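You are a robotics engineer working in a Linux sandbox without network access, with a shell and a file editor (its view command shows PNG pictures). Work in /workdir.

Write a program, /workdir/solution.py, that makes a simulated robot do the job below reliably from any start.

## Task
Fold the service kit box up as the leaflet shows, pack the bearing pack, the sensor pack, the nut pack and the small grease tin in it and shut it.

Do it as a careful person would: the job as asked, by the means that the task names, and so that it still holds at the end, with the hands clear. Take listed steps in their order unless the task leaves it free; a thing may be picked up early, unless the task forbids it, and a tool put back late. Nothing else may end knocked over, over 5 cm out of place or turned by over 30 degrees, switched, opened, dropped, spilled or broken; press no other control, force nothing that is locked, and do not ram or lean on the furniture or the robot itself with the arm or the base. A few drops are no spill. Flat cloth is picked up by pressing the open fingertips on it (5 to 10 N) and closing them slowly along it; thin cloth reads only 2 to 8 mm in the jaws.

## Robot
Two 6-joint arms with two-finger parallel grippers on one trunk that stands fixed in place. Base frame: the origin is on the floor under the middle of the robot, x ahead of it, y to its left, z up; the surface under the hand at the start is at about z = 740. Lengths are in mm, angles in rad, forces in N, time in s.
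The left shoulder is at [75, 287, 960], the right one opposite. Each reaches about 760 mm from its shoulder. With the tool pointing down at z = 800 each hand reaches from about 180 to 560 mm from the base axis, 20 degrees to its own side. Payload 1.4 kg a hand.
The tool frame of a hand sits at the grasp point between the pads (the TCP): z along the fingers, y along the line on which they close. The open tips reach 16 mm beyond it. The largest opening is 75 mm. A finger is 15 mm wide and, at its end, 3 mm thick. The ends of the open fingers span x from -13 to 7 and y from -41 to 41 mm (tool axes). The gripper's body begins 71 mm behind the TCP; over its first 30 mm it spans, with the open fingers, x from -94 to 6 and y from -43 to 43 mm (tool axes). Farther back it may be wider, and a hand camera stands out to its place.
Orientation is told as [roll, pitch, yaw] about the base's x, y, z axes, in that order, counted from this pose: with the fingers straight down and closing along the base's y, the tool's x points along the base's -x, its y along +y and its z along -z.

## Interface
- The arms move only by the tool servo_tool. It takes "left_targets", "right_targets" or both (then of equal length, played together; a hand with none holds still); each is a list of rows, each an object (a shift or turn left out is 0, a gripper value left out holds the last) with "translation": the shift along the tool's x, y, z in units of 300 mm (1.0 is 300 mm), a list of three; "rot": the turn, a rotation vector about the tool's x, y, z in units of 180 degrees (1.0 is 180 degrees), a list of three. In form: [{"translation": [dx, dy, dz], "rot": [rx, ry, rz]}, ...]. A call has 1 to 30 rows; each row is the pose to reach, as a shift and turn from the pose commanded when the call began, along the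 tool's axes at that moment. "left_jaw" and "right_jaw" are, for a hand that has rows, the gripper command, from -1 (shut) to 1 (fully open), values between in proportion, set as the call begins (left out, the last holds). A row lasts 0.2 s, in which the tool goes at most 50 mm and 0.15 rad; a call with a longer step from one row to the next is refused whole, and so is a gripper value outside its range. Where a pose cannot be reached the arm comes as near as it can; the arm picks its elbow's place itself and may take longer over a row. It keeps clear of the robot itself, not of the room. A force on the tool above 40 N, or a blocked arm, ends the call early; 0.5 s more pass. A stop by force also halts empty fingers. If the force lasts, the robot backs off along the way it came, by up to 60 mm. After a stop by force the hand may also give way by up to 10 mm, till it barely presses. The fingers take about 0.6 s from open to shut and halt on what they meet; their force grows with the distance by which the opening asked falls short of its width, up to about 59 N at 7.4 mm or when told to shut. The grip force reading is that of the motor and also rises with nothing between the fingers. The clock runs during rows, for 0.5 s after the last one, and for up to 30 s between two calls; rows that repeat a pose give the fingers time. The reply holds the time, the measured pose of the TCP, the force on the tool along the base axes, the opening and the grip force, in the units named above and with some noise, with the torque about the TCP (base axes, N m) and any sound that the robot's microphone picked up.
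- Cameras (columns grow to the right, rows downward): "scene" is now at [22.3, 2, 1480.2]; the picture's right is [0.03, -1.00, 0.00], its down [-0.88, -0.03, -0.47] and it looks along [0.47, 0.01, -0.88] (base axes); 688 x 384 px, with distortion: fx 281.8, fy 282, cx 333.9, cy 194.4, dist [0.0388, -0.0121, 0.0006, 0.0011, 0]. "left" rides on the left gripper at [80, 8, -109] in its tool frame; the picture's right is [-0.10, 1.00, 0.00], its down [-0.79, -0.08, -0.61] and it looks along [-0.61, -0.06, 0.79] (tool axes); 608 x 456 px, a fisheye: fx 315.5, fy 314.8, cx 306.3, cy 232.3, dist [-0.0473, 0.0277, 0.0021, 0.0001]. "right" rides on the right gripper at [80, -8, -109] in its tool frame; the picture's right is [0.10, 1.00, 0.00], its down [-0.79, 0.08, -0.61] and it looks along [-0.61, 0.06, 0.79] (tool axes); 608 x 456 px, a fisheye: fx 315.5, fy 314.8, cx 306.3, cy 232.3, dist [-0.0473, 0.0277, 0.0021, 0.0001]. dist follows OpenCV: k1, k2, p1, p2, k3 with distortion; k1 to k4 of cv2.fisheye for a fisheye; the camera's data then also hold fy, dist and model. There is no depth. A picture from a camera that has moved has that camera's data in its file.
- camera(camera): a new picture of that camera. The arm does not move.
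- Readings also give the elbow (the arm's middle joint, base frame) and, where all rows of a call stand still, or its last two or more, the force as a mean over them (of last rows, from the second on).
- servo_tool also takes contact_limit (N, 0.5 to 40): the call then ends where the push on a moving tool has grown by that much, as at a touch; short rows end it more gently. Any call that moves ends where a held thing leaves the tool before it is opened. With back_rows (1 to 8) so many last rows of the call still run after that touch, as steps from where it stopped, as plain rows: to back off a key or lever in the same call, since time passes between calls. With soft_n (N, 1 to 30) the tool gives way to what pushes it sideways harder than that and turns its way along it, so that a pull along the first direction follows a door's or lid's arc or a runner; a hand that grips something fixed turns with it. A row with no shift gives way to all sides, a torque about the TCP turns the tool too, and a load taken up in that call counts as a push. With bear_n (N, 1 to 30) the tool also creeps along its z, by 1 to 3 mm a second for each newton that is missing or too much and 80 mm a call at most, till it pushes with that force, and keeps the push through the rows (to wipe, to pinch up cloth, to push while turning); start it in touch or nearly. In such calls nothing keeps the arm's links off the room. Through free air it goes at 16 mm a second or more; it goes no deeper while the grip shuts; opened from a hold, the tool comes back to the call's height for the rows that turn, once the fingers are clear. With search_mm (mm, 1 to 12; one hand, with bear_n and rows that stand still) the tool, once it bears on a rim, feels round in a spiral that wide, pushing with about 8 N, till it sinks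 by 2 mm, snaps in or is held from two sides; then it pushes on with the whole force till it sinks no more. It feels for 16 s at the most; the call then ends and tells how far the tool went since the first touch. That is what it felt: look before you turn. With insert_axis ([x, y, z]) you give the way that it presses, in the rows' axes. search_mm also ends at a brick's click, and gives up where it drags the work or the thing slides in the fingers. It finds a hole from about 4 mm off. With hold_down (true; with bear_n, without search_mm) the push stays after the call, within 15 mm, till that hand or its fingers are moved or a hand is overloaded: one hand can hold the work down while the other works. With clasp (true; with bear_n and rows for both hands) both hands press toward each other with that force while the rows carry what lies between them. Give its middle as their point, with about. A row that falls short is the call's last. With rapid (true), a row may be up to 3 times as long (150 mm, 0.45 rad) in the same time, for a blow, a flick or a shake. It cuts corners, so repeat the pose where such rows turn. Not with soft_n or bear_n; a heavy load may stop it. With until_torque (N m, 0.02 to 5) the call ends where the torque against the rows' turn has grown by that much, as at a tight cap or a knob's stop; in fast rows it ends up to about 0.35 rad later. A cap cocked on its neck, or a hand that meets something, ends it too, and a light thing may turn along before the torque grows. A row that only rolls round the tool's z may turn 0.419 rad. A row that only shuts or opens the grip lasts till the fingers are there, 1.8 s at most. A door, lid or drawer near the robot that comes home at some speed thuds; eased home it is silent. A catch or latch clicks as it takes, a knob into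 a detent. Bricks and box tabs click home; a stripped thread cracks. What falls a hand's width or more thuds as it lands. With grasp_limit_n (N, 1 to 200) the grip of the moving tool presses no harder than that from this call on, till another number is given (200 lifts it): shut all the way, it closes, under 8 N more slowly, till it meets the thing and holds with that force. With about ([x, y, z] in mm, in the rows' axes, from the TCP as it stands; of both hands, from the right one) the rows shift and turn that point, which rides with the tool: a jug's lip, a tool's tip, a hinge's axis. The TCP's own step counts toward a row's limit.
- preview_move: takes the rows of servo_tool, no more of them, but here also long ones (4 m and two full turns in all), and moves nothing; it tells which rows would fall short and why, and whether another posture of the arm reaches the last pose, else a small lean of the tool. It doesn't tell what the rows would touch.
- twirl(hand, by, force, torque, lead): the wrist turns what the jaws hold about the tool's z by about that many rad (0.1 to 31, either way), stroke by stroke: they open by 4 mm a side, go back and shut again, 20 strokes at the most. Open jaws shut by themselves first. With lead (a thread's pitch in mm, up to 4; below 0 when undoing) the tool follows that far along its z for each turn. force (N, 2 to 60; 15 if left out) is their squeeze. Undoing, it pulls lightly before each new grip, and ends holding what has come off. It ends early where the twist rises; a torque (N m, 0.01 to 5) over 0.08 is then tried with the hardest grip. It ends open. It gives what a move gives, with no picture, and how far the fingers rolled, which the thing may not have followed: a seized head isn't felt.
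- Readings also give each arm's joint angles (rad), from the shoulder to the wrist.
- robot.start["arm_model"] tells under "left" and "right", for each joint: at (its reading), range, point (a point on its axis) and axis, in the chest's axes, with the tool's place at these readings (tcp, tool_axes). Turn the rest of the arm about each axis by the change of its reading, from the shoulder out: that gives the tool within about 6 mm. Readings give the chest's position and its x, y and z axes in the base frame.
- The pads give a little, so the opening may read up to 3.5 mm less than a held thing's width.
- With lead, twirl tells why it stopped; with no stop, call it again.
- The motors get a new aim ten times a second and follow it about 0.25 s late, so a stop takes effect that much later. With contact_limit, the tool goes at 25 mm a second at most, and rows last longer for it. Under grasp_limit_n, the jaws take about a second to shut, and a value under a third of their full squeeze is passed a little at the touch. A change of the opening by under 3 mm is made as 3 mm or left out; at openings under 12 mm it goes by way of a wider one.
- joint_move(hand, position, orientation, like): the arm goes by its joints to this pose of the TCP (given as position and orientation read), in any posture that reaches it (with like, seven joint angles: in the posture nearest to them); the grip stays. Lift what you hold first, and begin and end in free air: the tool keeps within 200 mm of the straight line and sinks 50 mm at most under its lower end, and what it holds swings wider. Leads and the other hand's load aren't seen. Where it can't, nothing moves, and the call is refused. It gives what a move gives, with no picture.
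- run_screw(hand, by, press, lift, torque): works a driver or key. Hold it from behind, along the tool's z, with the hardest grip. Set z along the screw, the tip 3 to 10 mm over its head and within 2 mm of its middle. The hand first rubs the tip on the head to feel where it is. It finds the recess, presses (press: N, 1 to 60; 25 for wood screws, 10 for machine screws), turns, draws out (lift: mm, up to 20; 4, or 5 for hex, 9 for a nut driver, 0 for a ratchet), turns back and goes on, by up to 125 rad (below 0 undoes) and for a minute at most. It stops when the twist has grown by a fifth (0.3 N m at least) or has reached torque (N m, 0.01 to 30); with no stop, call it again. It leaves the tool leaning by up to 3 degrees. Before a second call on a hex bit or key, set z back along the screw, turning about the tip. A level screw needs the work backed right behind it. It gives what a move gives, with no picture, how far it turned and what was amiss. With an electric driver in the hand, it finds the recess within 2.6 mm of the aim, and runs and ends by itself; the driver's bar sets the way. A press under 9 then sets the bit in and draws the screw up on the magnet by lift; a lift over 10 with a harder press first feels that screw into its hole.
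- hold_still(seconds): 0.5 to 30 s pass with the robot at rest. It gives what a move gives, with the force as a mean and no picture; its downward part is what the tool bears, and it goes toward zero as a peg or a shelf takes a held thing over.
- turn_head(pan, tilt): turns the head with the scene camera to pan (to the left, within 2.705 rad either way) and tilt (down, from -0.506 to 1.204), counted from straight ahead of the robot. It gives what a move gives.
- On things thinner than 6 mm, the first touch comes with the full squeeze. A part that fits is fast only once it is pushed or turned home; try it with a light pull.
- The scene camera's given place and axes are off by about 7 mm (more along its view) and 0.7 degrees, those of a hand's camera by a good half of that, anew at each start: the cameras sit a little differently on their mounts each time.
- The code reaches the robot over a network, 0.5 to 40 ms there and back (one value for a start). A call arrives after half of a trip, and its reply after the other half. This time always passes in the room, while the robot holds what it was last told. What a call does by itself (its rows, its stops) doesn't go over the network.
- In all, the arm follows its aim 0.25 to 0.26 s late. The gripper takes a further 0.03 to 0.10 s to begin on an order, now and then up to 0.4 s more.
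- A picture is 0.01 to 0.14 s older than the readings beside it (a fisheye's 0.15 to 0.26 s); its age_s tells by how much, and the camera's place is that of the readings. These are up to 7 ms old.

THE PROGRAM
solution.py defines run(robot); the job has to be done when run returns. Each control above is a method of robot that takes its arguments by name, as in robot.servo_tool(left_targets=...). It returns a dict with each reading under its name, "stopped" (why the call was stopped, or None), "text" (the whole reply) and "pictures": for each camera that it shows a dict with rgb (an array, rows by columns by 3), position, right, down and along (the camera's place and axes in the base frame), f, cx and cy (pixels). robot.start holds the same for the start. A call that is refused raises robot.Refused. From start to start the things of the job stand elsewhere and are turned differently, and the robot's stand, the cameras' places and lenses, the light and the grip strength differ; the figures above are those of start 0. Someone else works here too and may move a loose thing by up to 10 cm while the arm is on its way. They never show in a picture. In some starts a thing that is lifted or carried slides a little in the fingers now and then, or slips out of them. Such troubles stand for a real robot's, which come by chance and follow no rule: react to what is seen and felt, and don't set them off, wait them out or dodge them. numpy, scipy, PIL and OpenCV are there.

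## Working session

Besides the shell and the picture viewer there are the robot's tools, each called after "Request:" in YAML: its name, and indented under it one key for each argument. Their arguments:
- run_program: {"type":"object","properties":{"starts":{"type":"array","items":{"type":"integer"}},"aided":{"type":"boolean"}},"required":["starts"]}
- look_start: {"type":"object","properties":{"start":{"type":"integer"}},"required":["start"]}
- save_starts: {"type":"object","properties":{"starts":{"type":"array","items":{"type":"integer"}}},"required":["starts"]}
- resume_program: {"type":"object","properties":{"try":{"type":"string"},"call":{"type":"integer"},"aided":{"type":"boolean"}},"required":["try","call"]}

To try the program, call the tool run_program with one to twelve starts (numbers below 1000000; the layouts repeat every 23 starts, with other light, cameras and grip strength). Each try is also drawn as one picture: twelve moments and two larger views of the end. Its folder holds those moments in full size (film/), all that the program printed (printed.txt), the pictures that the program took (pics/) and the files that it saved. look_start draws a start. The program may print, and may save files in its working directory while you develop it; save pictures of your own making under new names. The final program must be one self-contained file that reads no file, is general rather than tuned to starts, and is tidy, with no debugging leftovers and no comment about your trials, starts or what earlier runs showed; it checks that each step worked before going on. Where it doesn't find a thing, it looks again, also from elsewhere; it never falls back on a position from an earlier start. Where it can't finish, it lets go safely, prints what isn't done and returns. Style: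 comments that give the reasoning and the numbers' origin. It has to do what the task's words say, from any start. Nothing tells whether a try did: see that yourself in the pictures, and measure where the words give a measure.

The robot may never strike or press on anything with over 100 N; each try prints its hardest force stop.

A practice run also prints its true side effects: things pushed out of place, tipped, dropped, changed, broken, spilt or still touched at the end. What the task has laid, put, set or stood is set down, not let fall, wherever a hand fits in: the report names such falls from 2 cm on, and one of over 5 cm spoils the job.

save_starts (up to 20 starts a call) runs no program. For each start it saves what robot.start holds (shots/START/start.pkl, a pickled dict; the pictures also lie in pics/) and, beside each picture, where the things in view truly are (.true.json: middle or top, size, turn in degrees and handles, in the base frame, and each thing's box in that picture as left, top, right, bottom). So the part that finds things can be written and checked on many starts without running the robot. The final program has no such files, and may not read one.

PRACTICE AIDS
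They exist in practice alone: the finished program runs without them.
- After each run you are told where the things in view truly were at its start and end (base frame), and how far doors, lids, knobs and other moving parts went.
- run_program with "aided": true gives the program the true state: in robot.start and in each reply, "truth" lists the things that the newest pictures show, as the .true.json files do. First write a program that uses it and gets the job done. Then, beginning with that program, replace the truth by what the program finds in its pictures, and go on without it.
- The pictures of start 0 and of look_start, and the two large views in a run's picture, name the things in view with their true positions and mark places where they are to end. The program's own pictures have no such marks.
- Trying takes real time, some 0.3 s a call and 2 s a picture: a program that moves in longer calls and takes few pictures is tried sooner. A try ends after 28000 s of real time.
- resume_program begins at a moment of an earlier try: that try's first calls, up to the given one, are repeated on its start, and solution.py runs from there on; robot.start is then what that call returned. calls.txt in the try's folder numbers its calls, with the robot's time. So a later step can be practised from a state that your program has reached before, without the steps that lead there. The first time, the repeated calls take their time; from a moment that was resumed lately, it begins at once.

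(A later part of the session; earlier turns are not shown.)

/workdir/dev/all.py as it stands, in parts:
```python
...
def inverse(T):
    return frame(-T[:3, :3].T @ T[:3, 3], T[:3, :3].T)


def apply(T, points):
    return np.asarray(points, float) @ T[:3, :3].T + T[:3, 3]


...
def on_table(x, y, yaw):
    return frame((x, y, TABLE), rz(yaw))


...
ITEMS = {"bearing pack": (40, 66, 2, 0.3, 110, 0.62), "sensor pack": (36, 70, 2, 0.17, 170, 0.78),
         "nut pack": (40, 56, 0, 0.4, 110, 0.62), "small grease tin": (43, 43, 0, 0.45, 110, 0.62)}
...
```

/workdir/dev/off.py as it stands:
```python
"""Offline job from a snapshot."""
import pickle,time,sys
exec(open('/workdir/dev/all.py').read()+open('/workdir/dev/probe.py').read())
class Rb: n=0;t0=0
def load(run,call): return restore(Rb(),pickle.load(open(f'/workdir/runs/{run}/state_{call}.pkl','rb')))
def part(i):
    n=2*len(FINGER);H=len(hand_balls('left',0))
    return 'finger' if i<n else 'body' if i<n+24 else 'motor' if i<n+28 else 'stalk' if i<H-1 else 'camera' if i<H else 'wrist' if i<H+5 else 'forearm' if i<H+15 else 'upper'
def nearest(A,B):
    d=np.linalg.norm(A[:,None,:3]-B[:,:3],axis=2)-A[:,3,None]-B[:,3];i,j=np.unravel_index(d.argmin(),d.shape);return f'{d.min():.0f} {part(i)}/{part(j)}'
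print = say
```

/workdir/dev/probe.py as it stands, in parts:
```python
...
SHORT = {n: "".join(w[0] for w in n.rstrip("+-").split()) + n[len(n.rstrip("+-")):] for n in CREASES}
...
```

View /workdir/pics/m.png

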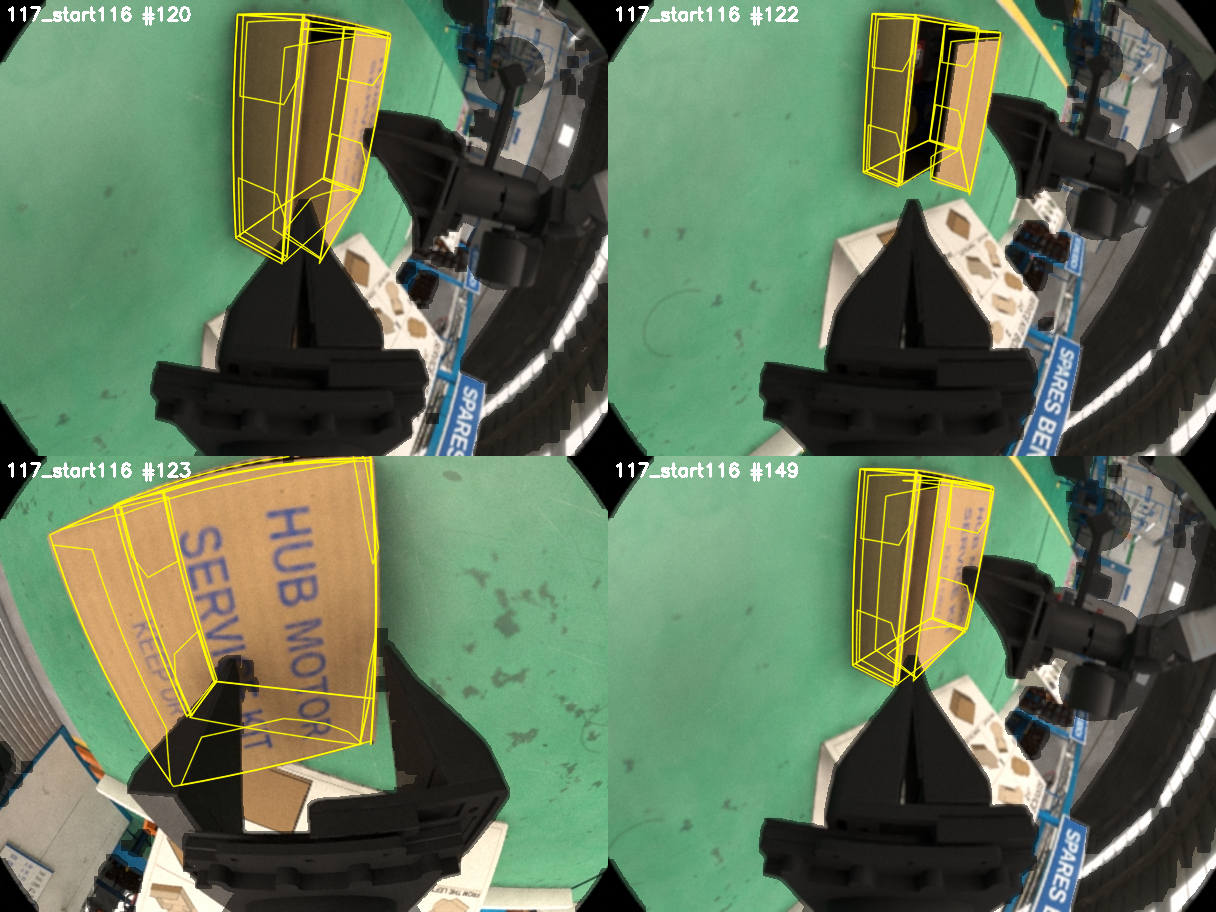

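```bash
cd /workdir/dev && export OMP_NUM_THREADS=1 OPENBLAS_NUM_THREADS=1 && cat > _t.py <<'E'
from off import *
f=open('/workdir/runs/117_start116/log.pkl','rb');L=[]
while True:
    try: L.append(pickle.load(f))
    except EOFError: break
for n in list(range(108,124))+[132,133,134,135,146,147,148,149]:
    cam,data,reply,T,F,before=L[n-1]
    b=T['service kit box'];B=inverse(on_table(*b['centre'][:2],np.radians(b['yaw'])))
    o=f'#{n} {cam} box {"service kit box" in F} {np.round(b["centre"][:2])} {b["yaw"]}'
    for k in ITEMS:
        if k in F: o+=f' | {k[:3]} {apply(B,T[k]["centre"]).round()} {(T[k]["yaw"]-b["yaw"])%180:.0f}'
    o+=' '+' '.join(f'{SHORT[k]}={T[k]["now"]:.0f}' for k in ('back','lid','flap','wing+','wing-') if k in F)
    if n>117: o+=f' L {apply(B,reply["left_position"]).round()} F {reply["left_contact_force"]}'
    print(o)
E
python3 _t.py; grep -n "def perform" -A 62 ../src/d_space.py; sed -n 1,30p ../src/f2_carry.py; sed -n 866,880p ../runs/117_start116/calls.txt | cut -c1-250
```

```text
#108 right box True [405.  26.] 20.0 | bea [37. 33. 12.] 90 | sen [-49.  33.  12.] 91 | nut [-223. -186.    9.] 146 | sma [-178. -126.    9.] 153 b=12 l=-1 fl=69 w+=91 w-=95
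#109 right box True [405.  26.] 20.0 | bea [37. 33. 12.] 90 | sen [-49.  33.  12.] 91 | nut [-35. -22.  86.] 90 | sma [-178. -126.    9.] 153 l=-1 fl=69 w-=95
#110 right box True [405.  26.] 20.0 | bea [37. 33. 12.] 90 | sen [-49.  33.  12.] 91 | nut [-39. -22.  12.] 90 | sma [-178. -126.    9.] 153 l=-1 fl=69 w-=95
#111 right box True [405.  26.] 20.0 | bea [37. 33. 12.] 90 | sen [-49.  33.  12.] 91 | nut [-39. -22.  12.] 90 | sma [-178. -126.    9.] 153 b=12 l=-1 fl=69 w+=91 w-=95
#112 right box True [405.  26.] 20.0 | bea [37. 33. 12.] 90 | sen [-49.  33.  12.] 91 | nut [-39. -22.  12.] 90 | sma [ 40. -20.  89.] 32 l=-1 fl=69 w-=95
#113 right box True [405.  26.] 20.0 | bea [37. 33. 12.] 90 | sen [-48.  34.  12.] 91 | nut [-39. -22.  12.] 90 | sma [ 37. -22.  12.] 32 l=-1 fl=69 w-=95
#114 left box True [405.  26.] 20.0 | bea [37. 33. 12.] 90 | sen [-48.  34.  12.] 91 | nut [-39. -22.  12.] 90 | sma [ 37. -22.  12.] 32 b=12 w-=95
#115 left box True [405.  28.] 10.0 | bea [36. 34. 12.] 90 | sen [-48.  33.  12.] 91 | nut [-38. -22.  12.] 90 | sma [ 38. -21.  12.] 32 b=11 w-=95
#116 right box True [405.  28.] 10.0 | bea [36. 34. 12.] 90 | sen [-48.  33.  12.] 91 | nut [-38. -22.  12.] 90 | sma [ 38. -21.  12.] 32 b=11 fl=69
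#117 left box True [405.  28.] 10.0 | bea [36. 34. 12.] 90 | sen [-48.  33.  12.] 91 | nut [-38. -22.  12.] 90 | sma [ 38. -21.  12.] 32 l=-1 fl=69
#118 right box True [405.  29.] 10.0 | bea [36. 33. 12.] 90 | sen [-48.  33.  12.] 91 | nut [-39. -23.  12.] 90 | sma [ 38. -21.  12.] 32 b=90 l=60 fl=70 w+=91 w-=95 L [-0. 63. 67.] F [0.3, -0.1, 1.2]
#119 right box True [405.  29.] 10.0 | bea [36. 33. 12.] 90 | sen [-48.  33.  12.] 91 | nut [-39. -23.  12.] 90 | sma [ 38. -21.  12.] 32 b=90 l=60 fl=70 w+=91 w-=95 L [-0. 63. 67.] F [-1.2, 0.2, 1.0]
#120 right box True [405.  29.] 10.0 | bea [36. 33. 12.] 90 | sen [-48.  32.  12.] 92 | nut [-39. -23.  12.] 90 | sma [ 38. -21.  12.] 32 b=90 l=79 fl=97 w+=91 w-=95 L [-1. 49. 65.] F [-2.5, 5.2, 8.5]
#121 right box True [405.  29.] 10.0 | bea [36. 33. 12.] 90 | sen [-48.  32.  12.] 92 | nut [-39. -23.  12.] 90 | sma [ 38. -21.  12.] 32 b=90 l=79 fl=97 w+=91 w-=95 L [-1. 49. 65.] F [-2.3, 5.2, 6.9]
#122 right box True [405.  29.] 10.0 | bea [36. 33. 12.] 90 | sen [-48.  32.  12.] 92 | nut [-39. -23.  12.] 90 | sma [ 38. -21.  12.] 32 b=85 l=65 fl=71 w+=91 w-=95 L [ 3. 53. 98.] F [0.7, -0.3, 0.0]
#123 left box True [405.  29.] 10.0 | bea [36. 33. 12.] 90 | sen [-48.  32.  12.] 92 | nut [-39. -23.  12.] 90 | sma [ 38. -21.  12.] 32 b=85 l=65 fl=71 w+=91 w-=95 L [ 3. 53. 98.] F [0.7, -0.3, 0.0]
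#132 right box True [405.  28.] 10.0 | bea [36. 34. 12.] 90 | sen [-48.  33.  12.] 92 | nut [-38. -22.  12.] 90 | sma [ 38. -21.  12.] 32 b=88 l=63 fl=71 w+=91 w-=94 L [ 2. 63. 69.] F [1.2, -0.2, 0.8]
#133 right box True [405.  28.] 10.0 | bea [36. 34. 12.] 90 | sen [-48.  33.  12.] 92 | nut [-38. -22.  12.] 90 | sma [ 38. -21.  12.] 32 b=88 l=63 fl=71 w-=94 L [ 2. 63. 69.] F [1.0, 1.4, 1.4]
#134 right box True [405.  28.] 10.0 | bea [36. 34. 12.] 90 | sen [-48.  31.  12.] 93 | nut [-38. -22.  12.] 90 | sma [ 38. -21.  12.] 32 b=90 l=79 fl=97 w-=95 L [ 1. 49. 66.] F [-1.1, 4.5, 5.3]
#135 right box True [405.  28.] 10.0 | bea [36. 34. 12.] 90 | sen [-48.  31.  12.] 94 | nut [-38. -22.  12.] 90 | sma [ 38. -21.  12.] 32 b=90 l=79 fl=97 w-=95 L [ 1. 49. 66.] F [-1.0, 4.4, 5.3]
#146 right box True [405.  28.] 10.0 | bea [36. 34. 12.] 90 | sen [-47.  31.  12.] 94 | nut [-38. -22.  12.] 90 | sma [ 38. -21.  12.] 32 b=88 l=63 fl=71 w+=91 w-=94 L [ 2. 62. 69.] F [-0.2, 0.4, 0.5]
#147 right box True [405.  28.] 10.0 | bea [36. 34. 12.] 90 | sen [-47.  31.  12.] 94 | nut [-38. -22.  12.] 90 | sma [ 38. -21.  12.] 32 b=88 l=63 fl=71 w-=94 L [ 2. 62. 69.] F [0.4, 0.9, -0.1]
#148 right box True [405.  28.] 10.0 | bea [36. 34. 12.] 90 | sen [-47.  31.  12.] 94 | nut [-38. -22.  12.] 90 | sma [ 38. -21.  12.] 32 b=87 l=88 fl=90 w-=94 L [-1. 49. 61.] F [-0.6, 0.5, 1.0]
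#149 right box True [405.  28.] 10.0 | bea [36. 34. 12.] 90 | sen [-47.  31.  12.] 94 | nut [-38. -22.  12.] 90 | sma [ 38. -21.  12.] 32 b=87 l=88 fl=91 w-=94 L [-1. 49. 61.] F [0.1, 1.0, 0.5]
186:    def perform(self, hand, steps):
187-        """Do steps, as many as may be in one move; True if none was stopped."""
188-        keys, extra, excess = [], np.zeros(2), 0.0
189-        for step, following in zip(steps, steps[1:] + [None]):
190-            if step.steer is not None:
191-                extra = self.steer(hand, step, extra)
192-                continue
193-            keys.append(step.key.pushing(step.key.force + UP * np.clip(-step.key.force[2], 0, excess)))
194-            jaw = 0 if step.grip else step.opening
195-            grip = step.grip or 200              # 200 N lifts the limit
196-            changes = abs(jaw - self.arms.jaw[hand]) > 1 or grip != self.grip[hand]
197-            if VERBOSE: following = None  # DEV
198-            if not changes and following and step.runs_into(following):
199-                continue
200-            self.grip[hand] = grip
201-            if not self.arms.move(step.speed, step.spin, {hand: jaw} if changes else None, grip if changes else None,
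202-                                  (7 if step.grip else 3) if changes else 1, **{hand: keys}):
203-                return False
204-            keys = []
205-            if VERBOSE: self.eyes.note(f"step {steps.index(step)}", hand)  # DEV
206-            if step.weighs:
207-                # In a stiff posture a few mm of error make many newtons. The reading's friction accounts for 3 N.
208-                excess = np.clip(self.arms.reply[hand + "_contact_force"][2] + step.key.force[2] - 3, 0, 16)
209-                if excess: print(f"excess {excess:.0f}")  # DEV
210-            if step.exact:
211-                self.arms.settle(hand)
212-                if VERBOSE: self.eyes.note("exact", hand)  # DEV
213-            if step.hold:
214-                self.arms.wait(step.hold)
215-                self.eyes.note("held", hand)  # DEV
216-        return True
217-
218-    def steer(self, hand, step, extra):
219-        """Push with the step's force and `extra` newtons more, ahead and aside; return the extra for the next step."""
220-        key, ways = step.key, np.array(step.steer)
221-        guess = key.force @ ways[0]
222-        for pause in [0] + ([step.hold / 3] * 3 if step.hold else [0] * 5):
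223-            self.arms.move(step.speed, step.spin, rest=1 + int(pause / ROW_TIME), **{hand: key.pushing(key.force + extra @ ways)})
224-            lag = ways @ self.arms.lag(hand)
225-            give = [1000 * (joint_torques(hand, self.arms.goal[hand], way, key.point) ** 2 / STIFFNESS).sum() for way in ways]
226-            if len(VERBOSE) > 1: self.eyes.note(f"steer {guess:.1f} {extra.round(1)} lag {lag.round(1)} give {np.round(give, 1)}", hand)  # DEV
227-            extra = np.clip(extra + 0.7 * lag / np.maximum(give, 1), (-guess, 0), (guess + 2, 3))
228-            if lag.max() < step.slack and not step.hold:
229-                break
230-        # Too little is soon made good, but too much would fling the hand over the panel's edge.
231-        return np.minimum(extra, 0.4 * extra)
232-
233-    def view(self, hand, target, wanted):
234-        """Bring a hand's camera to look at a point along about this direction; False if it cannot."""
235-        lens, now = self.eyes.belief.mount[hand][:3, 3], self.arms.pose(hand)
236-        gaze = unit((-0.35, 0, 0.94))          # in the tool's frame: just above the fingers in the picture
237-
238-        def plan(R, distance):
239-            return [Step(Key(frame(target - R @ (lens + distance * gaze), R)), 75, self.eyes.box)]
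240-
241-        options = [(np.degrees(np.arccos(np.clip(R @ gaze @ unit(wanted), -1, 1))) / 1.5 + 4 * separation(now, frame(R=R))[1] + (distance - 290) / 12,
242-                    (R, distance)) for _, R in leanings(np.eye(4), UP, 0) for distance in (290, 370, 470)]
243-        choice = self.choose(hand, options, plan)
244-        if choice is not None:
245-            self.make_room(hand, choice[0])
246-            self.travel(hand, choice[0][0].key.pose, 75)
247-        return choice is not None
248-


# ---------------------------------------------------------------- carrying the items

LOWERING = 5                       # so many of put_plan's steps come after the item is over its place
OVER_WALLS = 80                    # 26 mm more than their height, for the arm's sag and an item that tilts in the fingers
ITEM_GRIP = 12                     # N: several times an item's weight, and gentle on a carton
# Two rows of two in the box's frame, each good for any item laid lengthwise: the fingers find room between the rows
# and at the walls. Each item has its own first choice, and they are packed in the task's order, the far ones first.
SLOTS = {"bearing pack": (39, 34), "sensor pack": (39, -22), "nut pack": (-39, 34), "small grease tin": (-39, -22)}


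def grasps(item):
    """Ways to hold an item by two opposite sides, with their cost: the key in the item's frame, the width between
    the pads, and the turn that the closing pads give to a pack that they meet askew."""
    ways = []
    for yaw in range(0, 360, 30 if item.round else 90):
        width = item.width if yaw % 180 == 0 else item.length
        # Leaning outward lengthens the reach; at 51 degrees the camera is just above the table.
        for lean in (0, -15, 15, -30, -44, -51) if width < 68 else ():
            R = rz(np.radians(yaw)) @ axes(-UP, (0, 1, 0)) @ ry(np.radians(lean))
            ahead = 7 * sin(abs(lean)) / cos(lean)
            for short in (0, 7, 16)[:1 if lean > -30 else 2 if item.round else 3]:
                tip = rz(np.radians(yaw))[:, 1] * np.sign(lean) * (ahead - short) + UP * (2 + 6 * sin(abs(lean)) + 4 * (lean < -50))
                ways += [(abs(lean) / 3 + short + (width - item.width) + 2 * abs(skew), (key_at(np.eye(4), tip, R), width, frame(R=rz(np.radians(skew)))))
                         for skew in ((0, -16, 16) if width < item.length else (0,))]
    return ways


def way_up(pose):
866 1642.7 s servo_tool
867 1643.7 s servo_tool
868 1644.6 s servo_tool
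869 1645.5 s servo_tool
870 1646.4 s servo_tool
871 1647.3 s servo_tool
872 1649.4 s servo_tool
873 1649.4 s camera
874 1650.3 s servo_tool
875 1651.6 s servo_tool
876 1651.7 s camera
877 1652.9 s servo_tool
878 1653.8 s servo_tool
879 1654.6 s servo_tool
880 1656.1 s servo_tool
```

```bash
cd /workdir && sed -n 30,125p src/f2_carry.py; cat src/c_arms.py
```

```text
def way_up(pose):
    """Close to the trunk the hand comes and goes slanting ahead, or its wrist would meet the plate that the arms stand on."""
    return np.array([np.clip(300 - pose[0, 3], 0, 40) / 75, 0, 1])


def pick_plan(box, pose, grasp, width, skew):
    key, wide = Key(pose @ skew @ grasp.pose), min(width + 24, 75)
    touching = ["table"] + [name for name in PANELS if box.lies_flat(name)]
    steps = [Step(key.shifted(shift), wide, box, touching, exact=not shift.any()) for shift in (75 * way_up(pose), 22 * UP, 0 * UP)]
    return steps + [Step(key, width, box, touching, grip=ITEM_GRIP)]


def put_plan(box, pose, grasp, width, skew, goal):
    """Carry it low, and high only where a wall is to be crossed: what slips out should not fall far."""
    touching = ["table"] + [name for name in PANELS if box.lies_flat(name)]
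    way = [blend(pose @ skew, goal, s) for s in np.linspace(0, 1, int(separation(pose, goal)[0] / 35) + 2)]
    near = box.gaps(np.array([(*T[:2, 3], TABLE + 35, 75) for T in way]))[~among(touching)].min(0, initial=1) < 0
    over = np.where(np.convolve(near, (1, 1, 0))[1:-1] > 0, OVER_WALLS, ITEM_HEIGHT + 8)
    yielding = touching + ["back ear+", "back ear-"]

    def step(T, height, press=0, **manner):
        key = Key(frame(height * way_up(T)) @ T @ grasp.pose, (0, 0, -press))
        return Step(key, width, box, touching if height > 10 else yielding, grip=ITEM_GRIP, **manner)

    steps = [step(T, height, speed=90, spin=45) for T, height in zip(way, over)]
    steps += [step(goal, 0.8 * over[-1], exact=True), step(goal, 6), step(goal, -1, 3, speed=20)]
    steps += [Step(step(goal, height).key, width + 9, box, yielding) for height in (0, 0.8 * over[-1] + 35)]
    return steps


def rakes(item, eyes, hand):
    """Options for drawing an item toward a shoulder, or away from the trunk: the tool's orientation, a way on which
    the item meets nothing, its half length along that, and by how much the fingertips reach beyond its far edge."""
    outward = unit((item.pose[:3, 3] - shoulder(hand)) * (1, 1, 0) if item.pose[0, 3] > 290 else (-1, 0, 0))
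    room, options = distance_to(footprint(eyes.box)), []
    for swerve in (0, -25, 25, -50, 50, -75, 75):
        way = -rz(np.radians(swerve)) @ outward
        slant = abs(way @ item.pose[:3, :2]) + 1e-6
        half = item.width / 2 if item.round else min(item.width / 2 / slant[0], item.length / 2 / slant[1])
        later = frame(30 * way) @ item.pose
        rim = apply(later, item.rim(0))
        if min(on_map(image, rim).min() for image in (room, eyes.from_edge, eyes.to_leaflet)) > 3 and free_of(item, later, eyes.items.values(), 3):
            options += [(40 * (1 + way @ outward) + lean / 6 + cost, (axes(outward * sin(lean) - UP * cos(lean), UP) @ rz(np.radians(roll)), way, half, over))
                        for lean in (15, 30, 45, 55, 62, 68) for roll in range(0, 360, 45) for cost, over in ((0, 15), (15, 8), (60, -6))]
    return options


def rake_plan(box, pose, R, way, half, over):
    """Shut fingers lie on an item's far edge and draw it along. Where they only reach its top, they have to press
    harder to cling. The stroke is such that they would still be 18 mm from its near edge, where it tips, if it stayed."""
    stroke, press = min(over + 2 * half - 18, 45), 3 if over > 0 else 9
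    height = np.clip(ITEM_HEIGHT + 2 - over * R[2, 2] / (R[:, 2] @ way - 1e-3), 10, ITEM_HEIGHT + 2)
    key = key_at(np.eye(4), pose[:3, 3] + height * UP - (half + over) * way, R)
    steps = [Step(key.shifted(z * UP), 0, box, exact=z < 20) for z in (70, 12)]
    # The table's friction is 0.6 of what presses on it.
    steps += [Step(key.shifted(way * far).pushing(down * (0.6 * pull * way - UP)), 0, box, ["table"], speed=15)
              for far, down, pull in ((0, press, 0), (stroke, press, 1), (stroke, press, 0), (stroke, 0, 0))]
    return steps + [Step(key.shifted(way * stroke + 70 * UP), 0, box)]


def free_of(item, pose, others, margin):
    rim = np.column_stack([apply(pose, item.rim(0)), np.zeros(24)])
    return all(other.gaps(rim).min() > margin for other in others if other is not item and other.pose is not None)


def slots(item, eyes, cramped):
    """Places in the box, with their cost: the free slots; if need be, wherever else there is room, or on top of a pack."""
    def free(spots):
        goals = [(cost, eyes.box.base @ frame((*spot, CARD), rz(np.radians(yaw))))
                 for cost, spot in spots for yaw in (range(0, 360, 30) if item.round else (90, 270))]
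        return [goal for goal in goals if free_of(item, goal[1], eyes.items.values(), 4)]

    goals = free((cost + 6 * (name != item.name), np.add(slot, shift)) for name, slot in SLOTS.items()
                 for cost, shift in ((0, (0, 0)), (12, (0, 5)), (12, (0, -5))))
    if cramped or not goals:
        goals += free((25, (x, y)) for x in np.linspace(-1, 1, 5) * (77 - item.length / 2) for y in (-28, -12, 6, 22, 38))
        goals += [(50, raised(other.pose, ITEM_HEIGHT + 2) @ frame(R=rz(yaw))) for other in eyes.items.values()
                  for yaw in (0, np.pi) if other.packed and not other.round]
    return goals


def spare_places(item, eyes, room):
    """Places on the table within easy reach, with their cost; `room` maps the distance from where the box will be."""
    goals = []
    for spot in MAP[::5, ::5].reshape(-1, 2):
        reach = min(np.linalg.norm(spot - shoulder(hand)[:2]) for hand in HANDS)
        way = np.linalg.norm(spot - item.pose[:2, 3])
        if 230 < reach < 590 and 40 < way < 450 and min(on_map(image, [spot])[0] for image in (room, eyes.from_edge)) > 20:
            for yaw in np.radians((0, 90)):
                pose = on_table(*spot, yaw)
                rim = apply(pose, item.rim(0))
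                margin = min(on_map(room, rim).min() + 15, on_map(eyes.from_edge, rim).min(), on_map(eyes.to_leaflet, rim).min() - 40)
                if margin > 15 and free_of(item, pose, eyes.items.values(), 25):
                    cost = way / 25 + max(reach - 480, 0) / 8 + max(300 - spot[0], 0) / 4 + max(35 - margin, 0) / 2
                    goals += [(cost, pose), (cost, pose @ frame(R=rz(np.pi)))]
    return sorted(goals, key=lambda goal: goal[0])[:60]


# ---------------------------------------------------------------- moving the arms
# The joints are springs with friction. To exert a force, the aim is set off by the joints' give under it,
# and to get where it is told, each joint is aimed beyond its goal by the play that friction leaves.

STIFFNESS = np.array([80, 80, 80, 10, 10, 10.0])               # N m / rad, from lag against force readings
PLAY = np.array([0.004, 0.009, 0.008, 0.006, 0.004, 0.006])     # rad, from lag in free air
AIM_LOW, AIM_HIGH = Q_LOW - (0, 0, 0.1, 0, 0, 0) + 0.005, Q_HIGH - 0.005
ROW_TIME = 0.2


class Key:
    """A pose of a hand, with the force that it is to exert at a point of the tool."""

    def __init__(self, pose, force=(0, 0, 0), point=(0, 0, TIP)):
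        self.pose, self.force, self.point = pose, np.asarray(force, float), np.asarray(point, float)

    def pushing(self, force):
        return Key(self.pose, force, self.point)

    def shifted(self, shift):
        return Key(frame(shift) @ self.pose, (0, 0, 0), self.point)


def key_at(base, place, R, point=(0, 0, TIP), force=(0, 0, 0)):
    """The key that has a point of the tool at a place; place, R and force are in the frame `base`."""
    return Key(base @ frame(np.asarray(place, float) - R @ point, R), turn(base, force), point)


def short_rows(paths):
    """The poses that follow the first one of each path, with more between them where needed: a row may be 50 mm and 0.15 rad long."""
    rows = {hand: [] for hand in paths}
    for legs in zip(*(zip(poses, poses[1:]) for poses in paths.values())):
        count = int((np.array([separation(a, b) for a, b in legs]) / (48, 0.145)).max()) + 1
        for hand, (a, b) in zip(paths, legs):
            rows[hand] += [blend(a, b, (i + 1) / count) for i in range(count)]
    return rows


class Arms:
    def __init__(self, robot, errors):
        self.robot, self.errors, self.reply = robot, errors, robot.start
        self.carrying, self.clicks = False, 0
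        self.command, self.goal, self.play, self.trim, self.key = {}, {}, {}, {}, {}
        self.jaw = {hand: self.opening(hand) for hand in HANDS}
        for hand in HANDS:
            self.restart(hand)

    def restart(self, hand, command=None):
        """Go on from where the hand stands. After a call that ended early, that is the robot's command, too."""
        self.command[hand] = read_pose(self.reply, hand) if command is None else command
        self.goal[hand], self.play[hand], self.trim[hand] = self.joints(hand), np.zeros(6), np.zeros(6)
        self.key[hand] = Key(self.pose(hand))

    def joints(self, hand):
        return solve(hand, read_pose(self.reply, hand))[0]

    def pose(self, hand):
        return true_pose(hand, self.joints(hand), self.errors(hand))

    def opening(self, hand):
        return self.reply[hand + "_opening"]

    def joints_for(self, hand, pose):
        return motor_angles(hand, pose, self.errors(hand))

    def aim(self, hand):
        """The key that the hand was last led to, by what is now known of the arm's errors."""
        return Key(true_pose(hand, self.goal[hand], self.errors(hand)), self.key[hand].force, self.key[hand].point)

    def move(self, speed=80, spin=40, jaws=None, grip=None, rest=1, **paths):
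        """Lead hands through lists of keys, in step, at so many mm and degrees a second."""
        paths = {hand: [self.aim(hand)] + (keys if isinstance(keys, list) else [keys]) for hand, keys in paths.items()}
        rows = {hand: [] for hand in paths}
        for i in range(max(len(keys) for keys in paths.values()) - 1):
            legs = {hand: (keys[min(i, len(keys) - 1)], keys[min(i + 1, len(keys) - 1)]) for hand, keys in paths.items()}
            count = 1
            for a, b in legs.values():
                way = np.linalg.norm(apply(a.pose, b.point) - apply(b.pose, b.point))
                angle = np.degrees(separation(a.pose, b.pose)[1])
                # Forces change by 4 N a row at most, so that nothing is struck.
                count = max(count, way / (speed * ROW_TIME), angle / (spin * ROW_TIME), np.linalg.norm(a.force - b.force) / 4)
            for hand, (a, b) in legs.items():
                for s in np.linspace(0, 1, int(np.ceil(count)) + 1)[1:]:
                    q, room = self.joints_for(hand, blend(a.pose, b.pose, s, b.point))
                    if room < 0:
                        raise Trouble(f"a pose is out of the {hand} arm's reach")
                    torques = (1 - s) * joint_torques(hand, q, a.force, a.point) + s * joint_torques(hand, q, b.force, b.point)
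                    rows[hand].append((q, torques / STIFFNESS + self.trim[hand]))
        for hand, keys in paths.items():
            self.key[hand] = keys[-1]
        return self.play_rows(rows, jaws, grip, rest)

    def lag(self, hand):
        key = self.key[hand]
        return apply(key.pose, key.point) - apply(self.pose(hand), key.point)

    def settle(self, hand, tries=3):
        """Aim past the key by what the hand lags behind it, so that it gets there against friction and light loads."""
        for _ in range(tries):
            lag, force = np.linalg.norm(self.lag(hand)), self.reply[hand + "_contact_force"]
            # A fingertip that stands on the table has got as near as it can.
            if lag < (8 if force[2] > 8 else 1):
                break
            # More would wind the arm up like a spring, to strike whatever lies behind when the hand slips off.
            if np.linalg.norm(force) > 16:
                raise Trouble(f"the {hand} hand is held up")
            # What the play can take of it is undone when the joint turns back; the rest stays.
            offset = self.play[hand] + 0.8 * (self.goal[hand] - self.joints(hand))
            self.play[hand] = np.clip(offset, -PLAY, PLAY)
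            self.trim[hand] = np.clip(self.trim[hand] + offset - self.play[hand], -10 * PLAY - 0.03, 10 * PLAY + 0.03)
            self.move(**{hand: self.key[hand]})

    def move_joints(self, hand, path, jaws=None):
        """Go through free air along a line of joint angles."""
        rows = []
        for a, b in zip([self.goal[hand]] + path[:-1], path):
            count = int(max(abs(b - a).max() / 0.1, separation(forward(hand, a), forward(hand, b))[0] / 32)) + 1
            rows += [(a + (b - a) * s, np.zeros(6)) for s in np.linspace(0, 1, count + 1)[1:]]
        self.key[hand], self.trim[hand] = Key(true_pose(hand, path[-1], self.errors(hand))), np.zeros(6)
        return self.play_rows({hand: rows}, jaws, None, 2)

    def play_rows(self, rows, jaws, grip, rest):
        """Send rows of (joint angles, give); True if they ran to their end."""
        aims = {hand: [self.command[hand]] for hand in rows}
        for hand, steps in rows.items():
            for q, give in steps + steps[-1:] * rest:
                self.play[hand] = np.clip(self.play[hand] + 3 * (q - self.goal[hand]), -PLAY, PLAY)
                self.goal[hand] = q
                aims[hand].append(forward(hand, np.clip(q + self.play[hand] + give, AIM_LOW, AIM_HIGH)))
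        extras = {} if grip is None else {"grasp_limit_n": grip}
        for hand, opening in (jaws or {}).items():
            extras[hand + "_jaw"], self.jaw[hand] = min(opening / 37.5 - 1, 1.0), opening
        aims = short_rows(aims)
        while any(aims.values()):
            for hand, poses in aims.items():
                steps = [inverse(self.command[hand]) @ T for T in poses[:30]]
                extras[hand + "_targets"] = [{"translation": (T[:3, 3] / 300).tolist(), "rot": (rotvec(T[:3, :3]) / np.pi).tolist()}
                                             for T in steps]
            try:
                self.take(self.robot.servo_tool(**extras))
            except self.robot.Refused as refusal:
                for hand in aims:
                    self.restart(hand, self.command[hand])
                raise Trouble(f"a move was refused: {refusal}") from None
            for hand, poses in aims.items():
                self.command[hand] = poses[:30][-1]
            extras, stop = {}, self.reply["stopped"] or ""
            if "left the tool" in stop and not self.carrying:
                # Card slides in the fingers by design. The stop has let both arms go slack: take up their forces and go on.
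                row = re.search(r"row (\d+)", stop)
                row = max(int(row.group(1)) - 1, 0) if row else len(steps) - 1
                count = len(aims[hand])
                for hand in HANDS:
                    poses = aims.get(hand, [self.command[hand]] * count)[row:]
                    self.command[hand] = read_pose(self.reply, hand)
                    aims[hand] = [blend(self.command[hand], poses[0], s) for s in (0, 0.25, 0.5, 0.75)] + poses
                aims = short_rows(aims)
            elif stop or any("reach" in name for name in self.reply):
                print("STOP", stop, [self.reply[k] for k in self.reply if "reach" in k])  # DEV
                for hand in HANDS if stop else rows:
                    self.restart(hand)
                return False
            else:
                aims = {hand: poses[30:] for hand, poses in aims.items()}
        return True

    def take(self, reply):
        self.reply = reply
        self.clicks += str(reply.get("heard")).count("click")
        if reply.get("heard"): print("heard", reply["heard"])  # DEV

    def wait(self, seconds):
        self.take(self.robot.hold_still(seconds=seconds))
```

```bash
cd /workdir && cat src/e3_things.py src/e4_eyes.py
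```

```text
# ---------------------------------------------------------------- the other things

# Width and length, measured in pictures; then the colour channel that stands out, how far the hue may be off, and
# the least brightness and score of a find. Labels, the leaflet and the floor make white the hardest to be sure of.
ITEMS = {"bearing pack": (40, 66, 2, 0.3, 110, 0.62), "sensor pack": (36, 70, 2, 0.17, 170, 0.78),
         "nut pack": (40, 56, 0, 0.4, 110, 0.62), "small grease tin": (43, 43, 0, 0.45, 110, 0.62)}
ITEM_HEIGHT = 18.0
LEAFLET_HEIGHT = 290.0

# A map of all that the arms can reach, in cells of 4 mm.
CELL, MAP_CORNER = 4.0, np.array([100.0, -700.0])
MAP = np.stack(np.mgrid[:225, :400], -1) * CELL + MAP_CORNER


def from_above(picture, image, height=0.0):
    return sample(image, picture.project(np.dstack([MAP, np.full(MAP.shape[:2], TABLE + height)])))


def on_map(image, points):
    cells = ((np.asarray(points)[..., :2] - MAP_CORNER) / CELL).clip(0, np.array(MAP.shape[:2]) - 1.01)
    return sample(image, cells[..., ::-1])


def footprint(box):
    cells = np.zeros(MAP.shape[:2], np.uint8)
    for name in PANELS:
        cv2.fillConvexPoly(cells, np.round((box.corners(name)[:, :2] - MAP_CORNER)[:, ::-1] / CELL).astype(np.int32), 1)
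    return cells


def distance_to(cells):
    return cv2.distanceTransform(1 - cells.astype(np.uint8), cv2.DIST_L2, 5).clip(0, 250) * CELL


def patches(cells):
    """The connected parts of a mask, the largest first."""
    count, labels = cv2.connectedComponents(cells.astype(np.uint8))
    return [labels == i for i in np.argsort(-np.bincount(labels.ravel())) if i][:20]


class Item:
    def __init__(self, name):
        self.name, self.pose, self.packed = name, None, False
        self.width, self.length, self.channel, self.tolerance, self.light, self.score = ITEMS[name]
        self.round = self.width == self.length

    def rim(self, grown):
        """Points round the top's outline, grown by so many mm."""
        half = np.array([self.width, self.length]) / 2
        if self.round:
            xy = np.array([(cos(a), sin(a)) for a in range(0, 360, 15)]) * (half + grown)
        else:
            xy = np.array([p for s in (1, -1) for t in np.linspace(-0.8, 0.8, 6)
                           for p in ((s * (half[0] + grown), t * half[1]), (t * half[0], s * (half[1] + grown)))])
        return np.column_stack([xy, np.full(len(xy), ITEM_HEIGHT)])

    def turned_like(self, other):
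        """Its pose, of all that look alike the one that is turned most like another."""
        turns = range(0, 360, 2 if self.round else 180)
        return min((self.pose @ frame(R=rz(np.radians(angle))) for angle in turns), key=lambda pose: separation(pose, other)[1])

    def gaps(self, balls):
        p = apply(inverse(self.pose), balls[:, :3])
        beside = (np.linalg.norm(p[:, :2], axis=1) - self.width / 2 if self.round else
                  np.linalg.norm(np.maximum(abs(p[:, :2]) - (self.width / 2, self.length / 2), 0), axis=1))
        return np.hypot(np.maximum(beside, 0), np.maximum(p[:, 2] - ITEM_HEIGHT, 0)) - balls[:, 3]

    def find(self, picture, allowed, height):
        """Where this item may lie by a picture, in the allowed cells of the map and at this height: scores and poses."""
        own = (picture.has_hue(self.name, self.tolerance) & (picture.light > self.light - 10 * height)).astype(np.float32)
        above = from_above(picture, own, height + ITEM_HEIGHT)
        blobs = (cv2.GaussianBlur(above, (0, 0), 3) - cv2.GaussianBlur(above, (0, 0), 9)) * allowed
        inside = self.rim(-6)
        # The label covers the middle of a pack.
        inside = inside if self.round else inside[abs(inside[:, 1]) > 16]
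        channel = picture.rgb[..., self.channel].copy()
        around = np.maximum(own, 0.5 - 0.5 * picture.seen)          # behind a gripper its colour might go on

        def mean_at(image, points, rows):
            placed = np.einsum("rij,nj->rni", [rz(yaw) for yaw in rows[:, 2]], points) + (rows * (1, 1, 0) + (0, 0, TABLE + height))[:, None]
            return sample(image, picture.project(placed)).mean(1)

        def cover(rows):
            return mean_at(own, inside, rows) - mean_at(around, self.rim(6), rows) / 2 - mean_at(around, self.rim(20), rows)

        def contrast(rows):
            return cover(rows) + (mean_at(channel, self.rim(-2), rows) - mean_at(channel, self.rim(2), rows)) / 50

        found = []
        for _ in range(4):
            peak = MAP[np.unravel_index(blobs.argmax(), blobs.shape)]
            if blobs.max() > 0.1:
                found.append(best_of(cover, (*peak, 0), (24, 24, 1.44), (9, 9, 12), 2))
            blobs[np.linalg.norm(MAP - peak, axis=2) < 40] = 0
        return [(score, raised(on_table(*best_of(contrast, place, (8, 8, 0.3), (9, 9, 9))[0]), height))
                for place, score in found if score > self.score and mean_at(picture.seen, self.rim(0), place[None])[0] > 0.7]


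# ---------------------------------------------------------------- looking

# Creases that may fold instead of one before them, and the degrees which that one then lacks for each of theirs.
CHAINS = {"lid": ("back", 0.75), "inner": ("front", 0.45)}


class Eyes:
    """What is known of the scene, kept up to date from pictures."""

    def __init__(self, robot):
        self.robot, self.belief = robot, Belief()
        self.arms = Arms(robot, self.errors)
        self.items = {name: Item(name) for name in ITEMS}
        self.to_leaflet = self.from_edge = np.full(MAP.shape[:2], 1000.0)
        self.doubts, self.lost, self.pictures = {}, False, []
        self.fixed = {"wing+", "wing-", "flap"}          # creases that cannot have moved: nothing touches these before their turn
        self.table_colours, self.joints = defaultdict(list), {}
        for camera, data in robot.start["pictures"].items():
            picture = Picture(camera, data, self.table_colours[camera])
            if camera in HANDS:
                self.belief.mount[camera] = camera_mount(picture, read_pose(robot.start, camera), self.arms.opening(camera))
                self.joints[camera] = self.arms.joints(camera)
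        self.box = self.belief.box()
        self.untouched = self.box.angles

    def errors(self, hand):
        return self.belief.mean[ERRORS[hand]]

    @contextmanager
    def without(self, *items):
        """For planning: these items are no obstacles, as they are the ones to be moved."""
        poses = [item.pose for item in items]
        for item in items:
            item.pose = None
        yield
        for item, pose in zip(items, poses):
            item.pose = pose

    def other_gaps(self, balls):
        gaps = np.hypot(on_map(self.to_leaflet, balls), np.maximum(balls[:, 2] - TABLE - LEAFLET_HEIGHT, 0)) - balls[:, 3] - 8
        low = balls[:, 2] - balls[:, 3] < TABLE + ITEM_HEIGHT + 25
        for item in self.items.values() if low.any() else ():
            if item.pose is not None:
                gaps[low] = np.minimum(gaps[low], item.gaps(balls[low]))
        return gaps

    def inside_edge(self, nearest, y, margin):
        """The least x from `nearest` on that is this far inside the table's edge."""
        return next(x for x in range(nearest, 600, 5) if on_map(self.from_edge, [(x, y)])[0] > margin or x > 590)

    def spares_leaflet(self, way):
        """Whether the box keeps off the leaflet on this way, or at least comes no nearer than it is."""
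        gaps = [self.to_leaflet[footprint(box) > 0].min() for box in way]
        return min(gaps) >= min(gaps[0] - 4, 5)

    def picture(self, camera):
        picture = Picture(camera, self.robot.camera(camera=camera)["pictures"][camera], self.table_colours[camera])
        slots = ERRORS[camera]
        if camera in HANDS:
            # What the arm's model misses changes with the posture: the tool's nudge may wander as the arm moves.
            picture.joints = self.arms.joints(camera)
            self.belief.loosen(slice(slots.stop - 6, slots.stop), 0.3 + min(np.linalg.norm(picture.joints - self.joints[camera]), 1) * 0.7)
            self.joints[camera] = picture.joints
        else:
            self.belief.loosen(slots, 0.1)
        picture.pose = self.belief.camera(picture, self.belief.mean)
        for hand in HANDS:
            picture.hide(arm_balls(hand, self.arms.joints(hand), self.arms.opening(hand), self.arms.pose(hand)))
        return picture

    def survey(self):
        """Find the flat blank, the table and the leaflet from above; False if the blank is not seen."""
        picture = self.picture("scene")
        blank = patches(from_above(picture, picture.card, CARD) > 0.5)
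        if not blank:
            return False
        middle = MAP[blank[0]].mean(0)
        tries, fits = [], []
        for yaw in np.radians(np.arange(0, 360, 30)):
            place = np.append(middle - (rz(yaw) @ MIDDLE)[:2], 200 * yaw)
            shift, score = locate(self.box.but(base=on_table(*place[:2], yaw)), [picture], (30, 30, 52), (7, 7, 7))
            tries.append((score, place + shift))
        # Turned end for end the blank covers nearly the same area: its outline decides.
        for _, place in sorted(tries, key=lambda entry: -entry[0])[:4]:
            belief = self.belief.copy()
            belief.assume(PLACE, place, (8, 8, 8))
            found = belief.align(picture, {})[1]
            fits.append((found.mean() if len(found) > 60 else 0, belief))
        share, belief = max(fits, key=lambda entry: entry[0])
        if share < 0.85:
            return False
        self.belief, picture.pose = belief, belief.camera(picture, belief.mean)
        self.box = self.belief.box()
        return self.map_table(picture)

    def map_table(self, picture):
        green = from_above(picture, picture.has_hue("table", 0.25) & (picture.light > 70)) > 0.5
        top = np.zeros(MAP.shape[:2], np.uint8)
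        parts = [part for part in patches(green) if part.sum() > 500]
        if not parts:
            return False
        cv2.fillConvexPoly(top, cv2.convexHull(np.argwhere(np.any(parts, 0))[:, ::-1].astype(np.int32)), 1)
        self.from_edge = distance_to(1 - top) - distance_to(top)
        # Whatever else is large on the table is taken to stand upright on all the table that it hides.
        other = (top > 0) & ~green & (distance_to(footprint(self.box)) > 12) & (from_above(picture, picture.seen) > 0.5)
        other = cv2.morphologyEx(other.astype(np.uint8), cv2.MORPH_OPEN, cv2.getStructuringElement(cv2.MORPH_ELLIPSE, (21, 21)))
        self.to_leaflet = distance_to(other) - 10
        self.find_items(picture, self.items.values())
        return True

    def find_items(self, picture, items, within=np.inf):
        """Note where the picture shows these items, within so many mm of where they were; gives those seen."""
        seen, base = [], inverse(self.box.base)
        inside = (abs(MAP @ base[:2, :2].T + base[:2, 3]) < (85, 68)).all(2) & (self.box.angles["front"] > 80)
        for item in items:
            way = np.zeros(MAP.shape[:2]) if item.pose is None else np.linalg.norm(MAP - item.pose[:2, 3], axis=2)
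            allowed = (self.from_edge > 0) & (self.to_leaflet > 0) & (way < within)
            found = item.find(picture, allowed & ~inside, 0) + item.find(picture, allowed & inside, CARD)
            if found:
                # Bits of the leaflet or of the floor can look like the white pack: the nearer to its last place, the likelier.
                item.pose = max(found, key=lambda entry: entry[0] - on_map(way, entry[1][None, :2, 3])[0] / 300)[1]
                item.packed = on_map(inside, item.pose[None, :2, 3])[0] > 0.5
                seen.append(item)
        return seen

    def expect(self, angles, base=None):
        """The box has been touched: it may have shifted, and these creases are now at about (angle, spread).

        With a spread over 5 the angle is in doubt and has to be searched for; 0 tells that a crease is locked for good.
        """
        self.pictures, self.untouched = [], self.box.angles
        self.belief.loosen(ANGLES, [2 * (self.box.angles[name] > 6 and name not in self.fixed) for name in CREASES])          # what lies flat stays flat
        if base is not None:
            self.belief.assume(PLACE, (*base[:2, 3], 200 * np.arctan2(base[1, 0], base[0, 0])), 7)
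        self.belief.loosen(PLACE, (3, 3, 5))
        for name, (angle, spread) in angles.items():
            self.belief.assume([ANGLES.start + CREASES.index(name)], angle, np.clip(spread, 1, 4))
            self.doubts.pop(name, None)
            self.fixed.discard(name)
            if spread > 5:
                self.doubts[name] = angle, spread
            elif not spread:
                self.fixed.add(name)
        self.box = self.belief.box()

    def agrees(self, picture, belief, more_doubts=(), least=15):
        """Adopt the belief, fitted to the picture, if the outline is mostly there; None if under `least` points are in view.

        A panel whose outline is missing while the rest fits has its crease put in doubt.
        """
        doubts = {**self.doubts, **dict(more_doubts)}
        for _ in range(2):
            fitted = belief.copy()
            panels, found = fitted.align(picture, doubts)
            self.last = panels, found  # DEV
            missing = [name for i, name in enumerate(CREASES, 1)
                       if name not in self.fixed and np.sum(panels == i) >= 8 and found[panels == i].mean() < 0.3]
            if not missing or found.mean() < 0.45:
                break
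            doubts.update({name: (self.box.angles[name], 15) for name in missing})
        if len(found) >= least and found.mean() > 0.65:
            self.belief, self.box, self.doubts = fitted, fitted.box(), doubts
            return True
        picture.pose = self.belief.camera(picture, self.belief.mean)
        return None if len(found) < least else False

    def glance(self, camera):
        """Take a picture as the camera stands, and learn from it."""
        picture = self.picture(camera)
        self.belief.loosen(PLACE, 0.5)
        before = self.belief.copy()
        verdict = self.agrees(picture, before)
        if verdict is False:
            moved = before.copy()
            moved.assume(PLACE, moved.mean[PLACE] + locate(self.box, [picture], (112, 112, 120), (17, 17, 9))[0], (5, 5, 8))
            # The head sees enough of the box to find it even when all its loose panels have swung elsewhere.
            loose = {name: (angle, 20) for name, angle in self.box.angles.items() if angle > 6 and name not in self.fixed}
            for belief, doubts in [(moved, {})] + [(before, loose), (moved, loose)] * (camera == "scene" and self.lost):
                # A short piece of outline fits in many places.
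                if self.agrees(picture, belief, doubts, 50):
                    verdict, before, self.pictures = True, belief, []
                    break
        self.lost = self.lost if verdict is None else not verdict
        if verdict is not False:
            self.pictures = self.pictures[-6:] + [picture]
        if verdict is not False and self.doubts:
            clear = {name: self.read_angle(name, before) for name in CREASES if name in self.doubts}
            # A wrong angle further out could stand in for a crease's own: its doubt lasts as long as theirs.
            self.doubts = {name: doubt for name, doubt in self.doubts.items() if not all(clear.get(other, True) for other in with_children(name))}
            if verdict:
                self.agrees(picture, before)
        return picture

    def read_angle(self, name, also):
        """Try all angles of a crease on the last pictures; True if two or more of them leave only one."""
        guess, spread = self.doubts[name]
        angles = np.arange(max(guess - 4 * spread, -40 if "ear" in name else -4), min(guess + 4 * spread, 115), 3.0)          # no crease keeps more
        first, lack = CHAINS.get(name, (name, 0))
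        tries = np.array([(angle, share * (self.box.angles[name] - angle)) for share in {0, lack} for angle in angles])
        tries = tries[self.box.angles[first] + tries[:, 1] > -4 - 40 * (first == name)]

        def folds(angle, change):
            return {first: self.box.angles[first] + change, name: angle}

        # Creases further out that are in doubt too are tried as last read, as expected, and as they were before the work.
        outer = [other for other in with_children(name)[1:] if other in self.doubts]
        variants = set(zip(*((self.box.angles[other], self.doubts[other][0], self.untouched[other]) for other in outer))) or [()]
        shapes = [self.box.but({**dict(zip(outer, variant)), **folds(*row)}) for variant in variants for row in tries]
        tries = np.tile(tries, (len(variants), 1))
        cost = np.log1p((((tries - (guess, 0)) / (spread, 10)) ** 2).sum(1))
        for picture in self.pictures:
            picture.pose = self.belief.camera(picture, self.belief.mean)
            cost += misfit(self.box, first, shapes, picture) / 0.4
        odds = np.exp(cost.min() - cost)
        near = abs(tries - tries[cost.argmin()]).max(1) < 7
        for crease, angle in folds(*odds[near] @ tries[near] / odds[near].sum()).items():
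            for belief in (self.belief, also):
                belief.assume([ANGLES.start + CREASES.index(crease)], angle, 3)
        self.box = self.belief.box()
        return odds[near].sum() > 0.97 * odds.sum() and len(self.pictures) > 1
```

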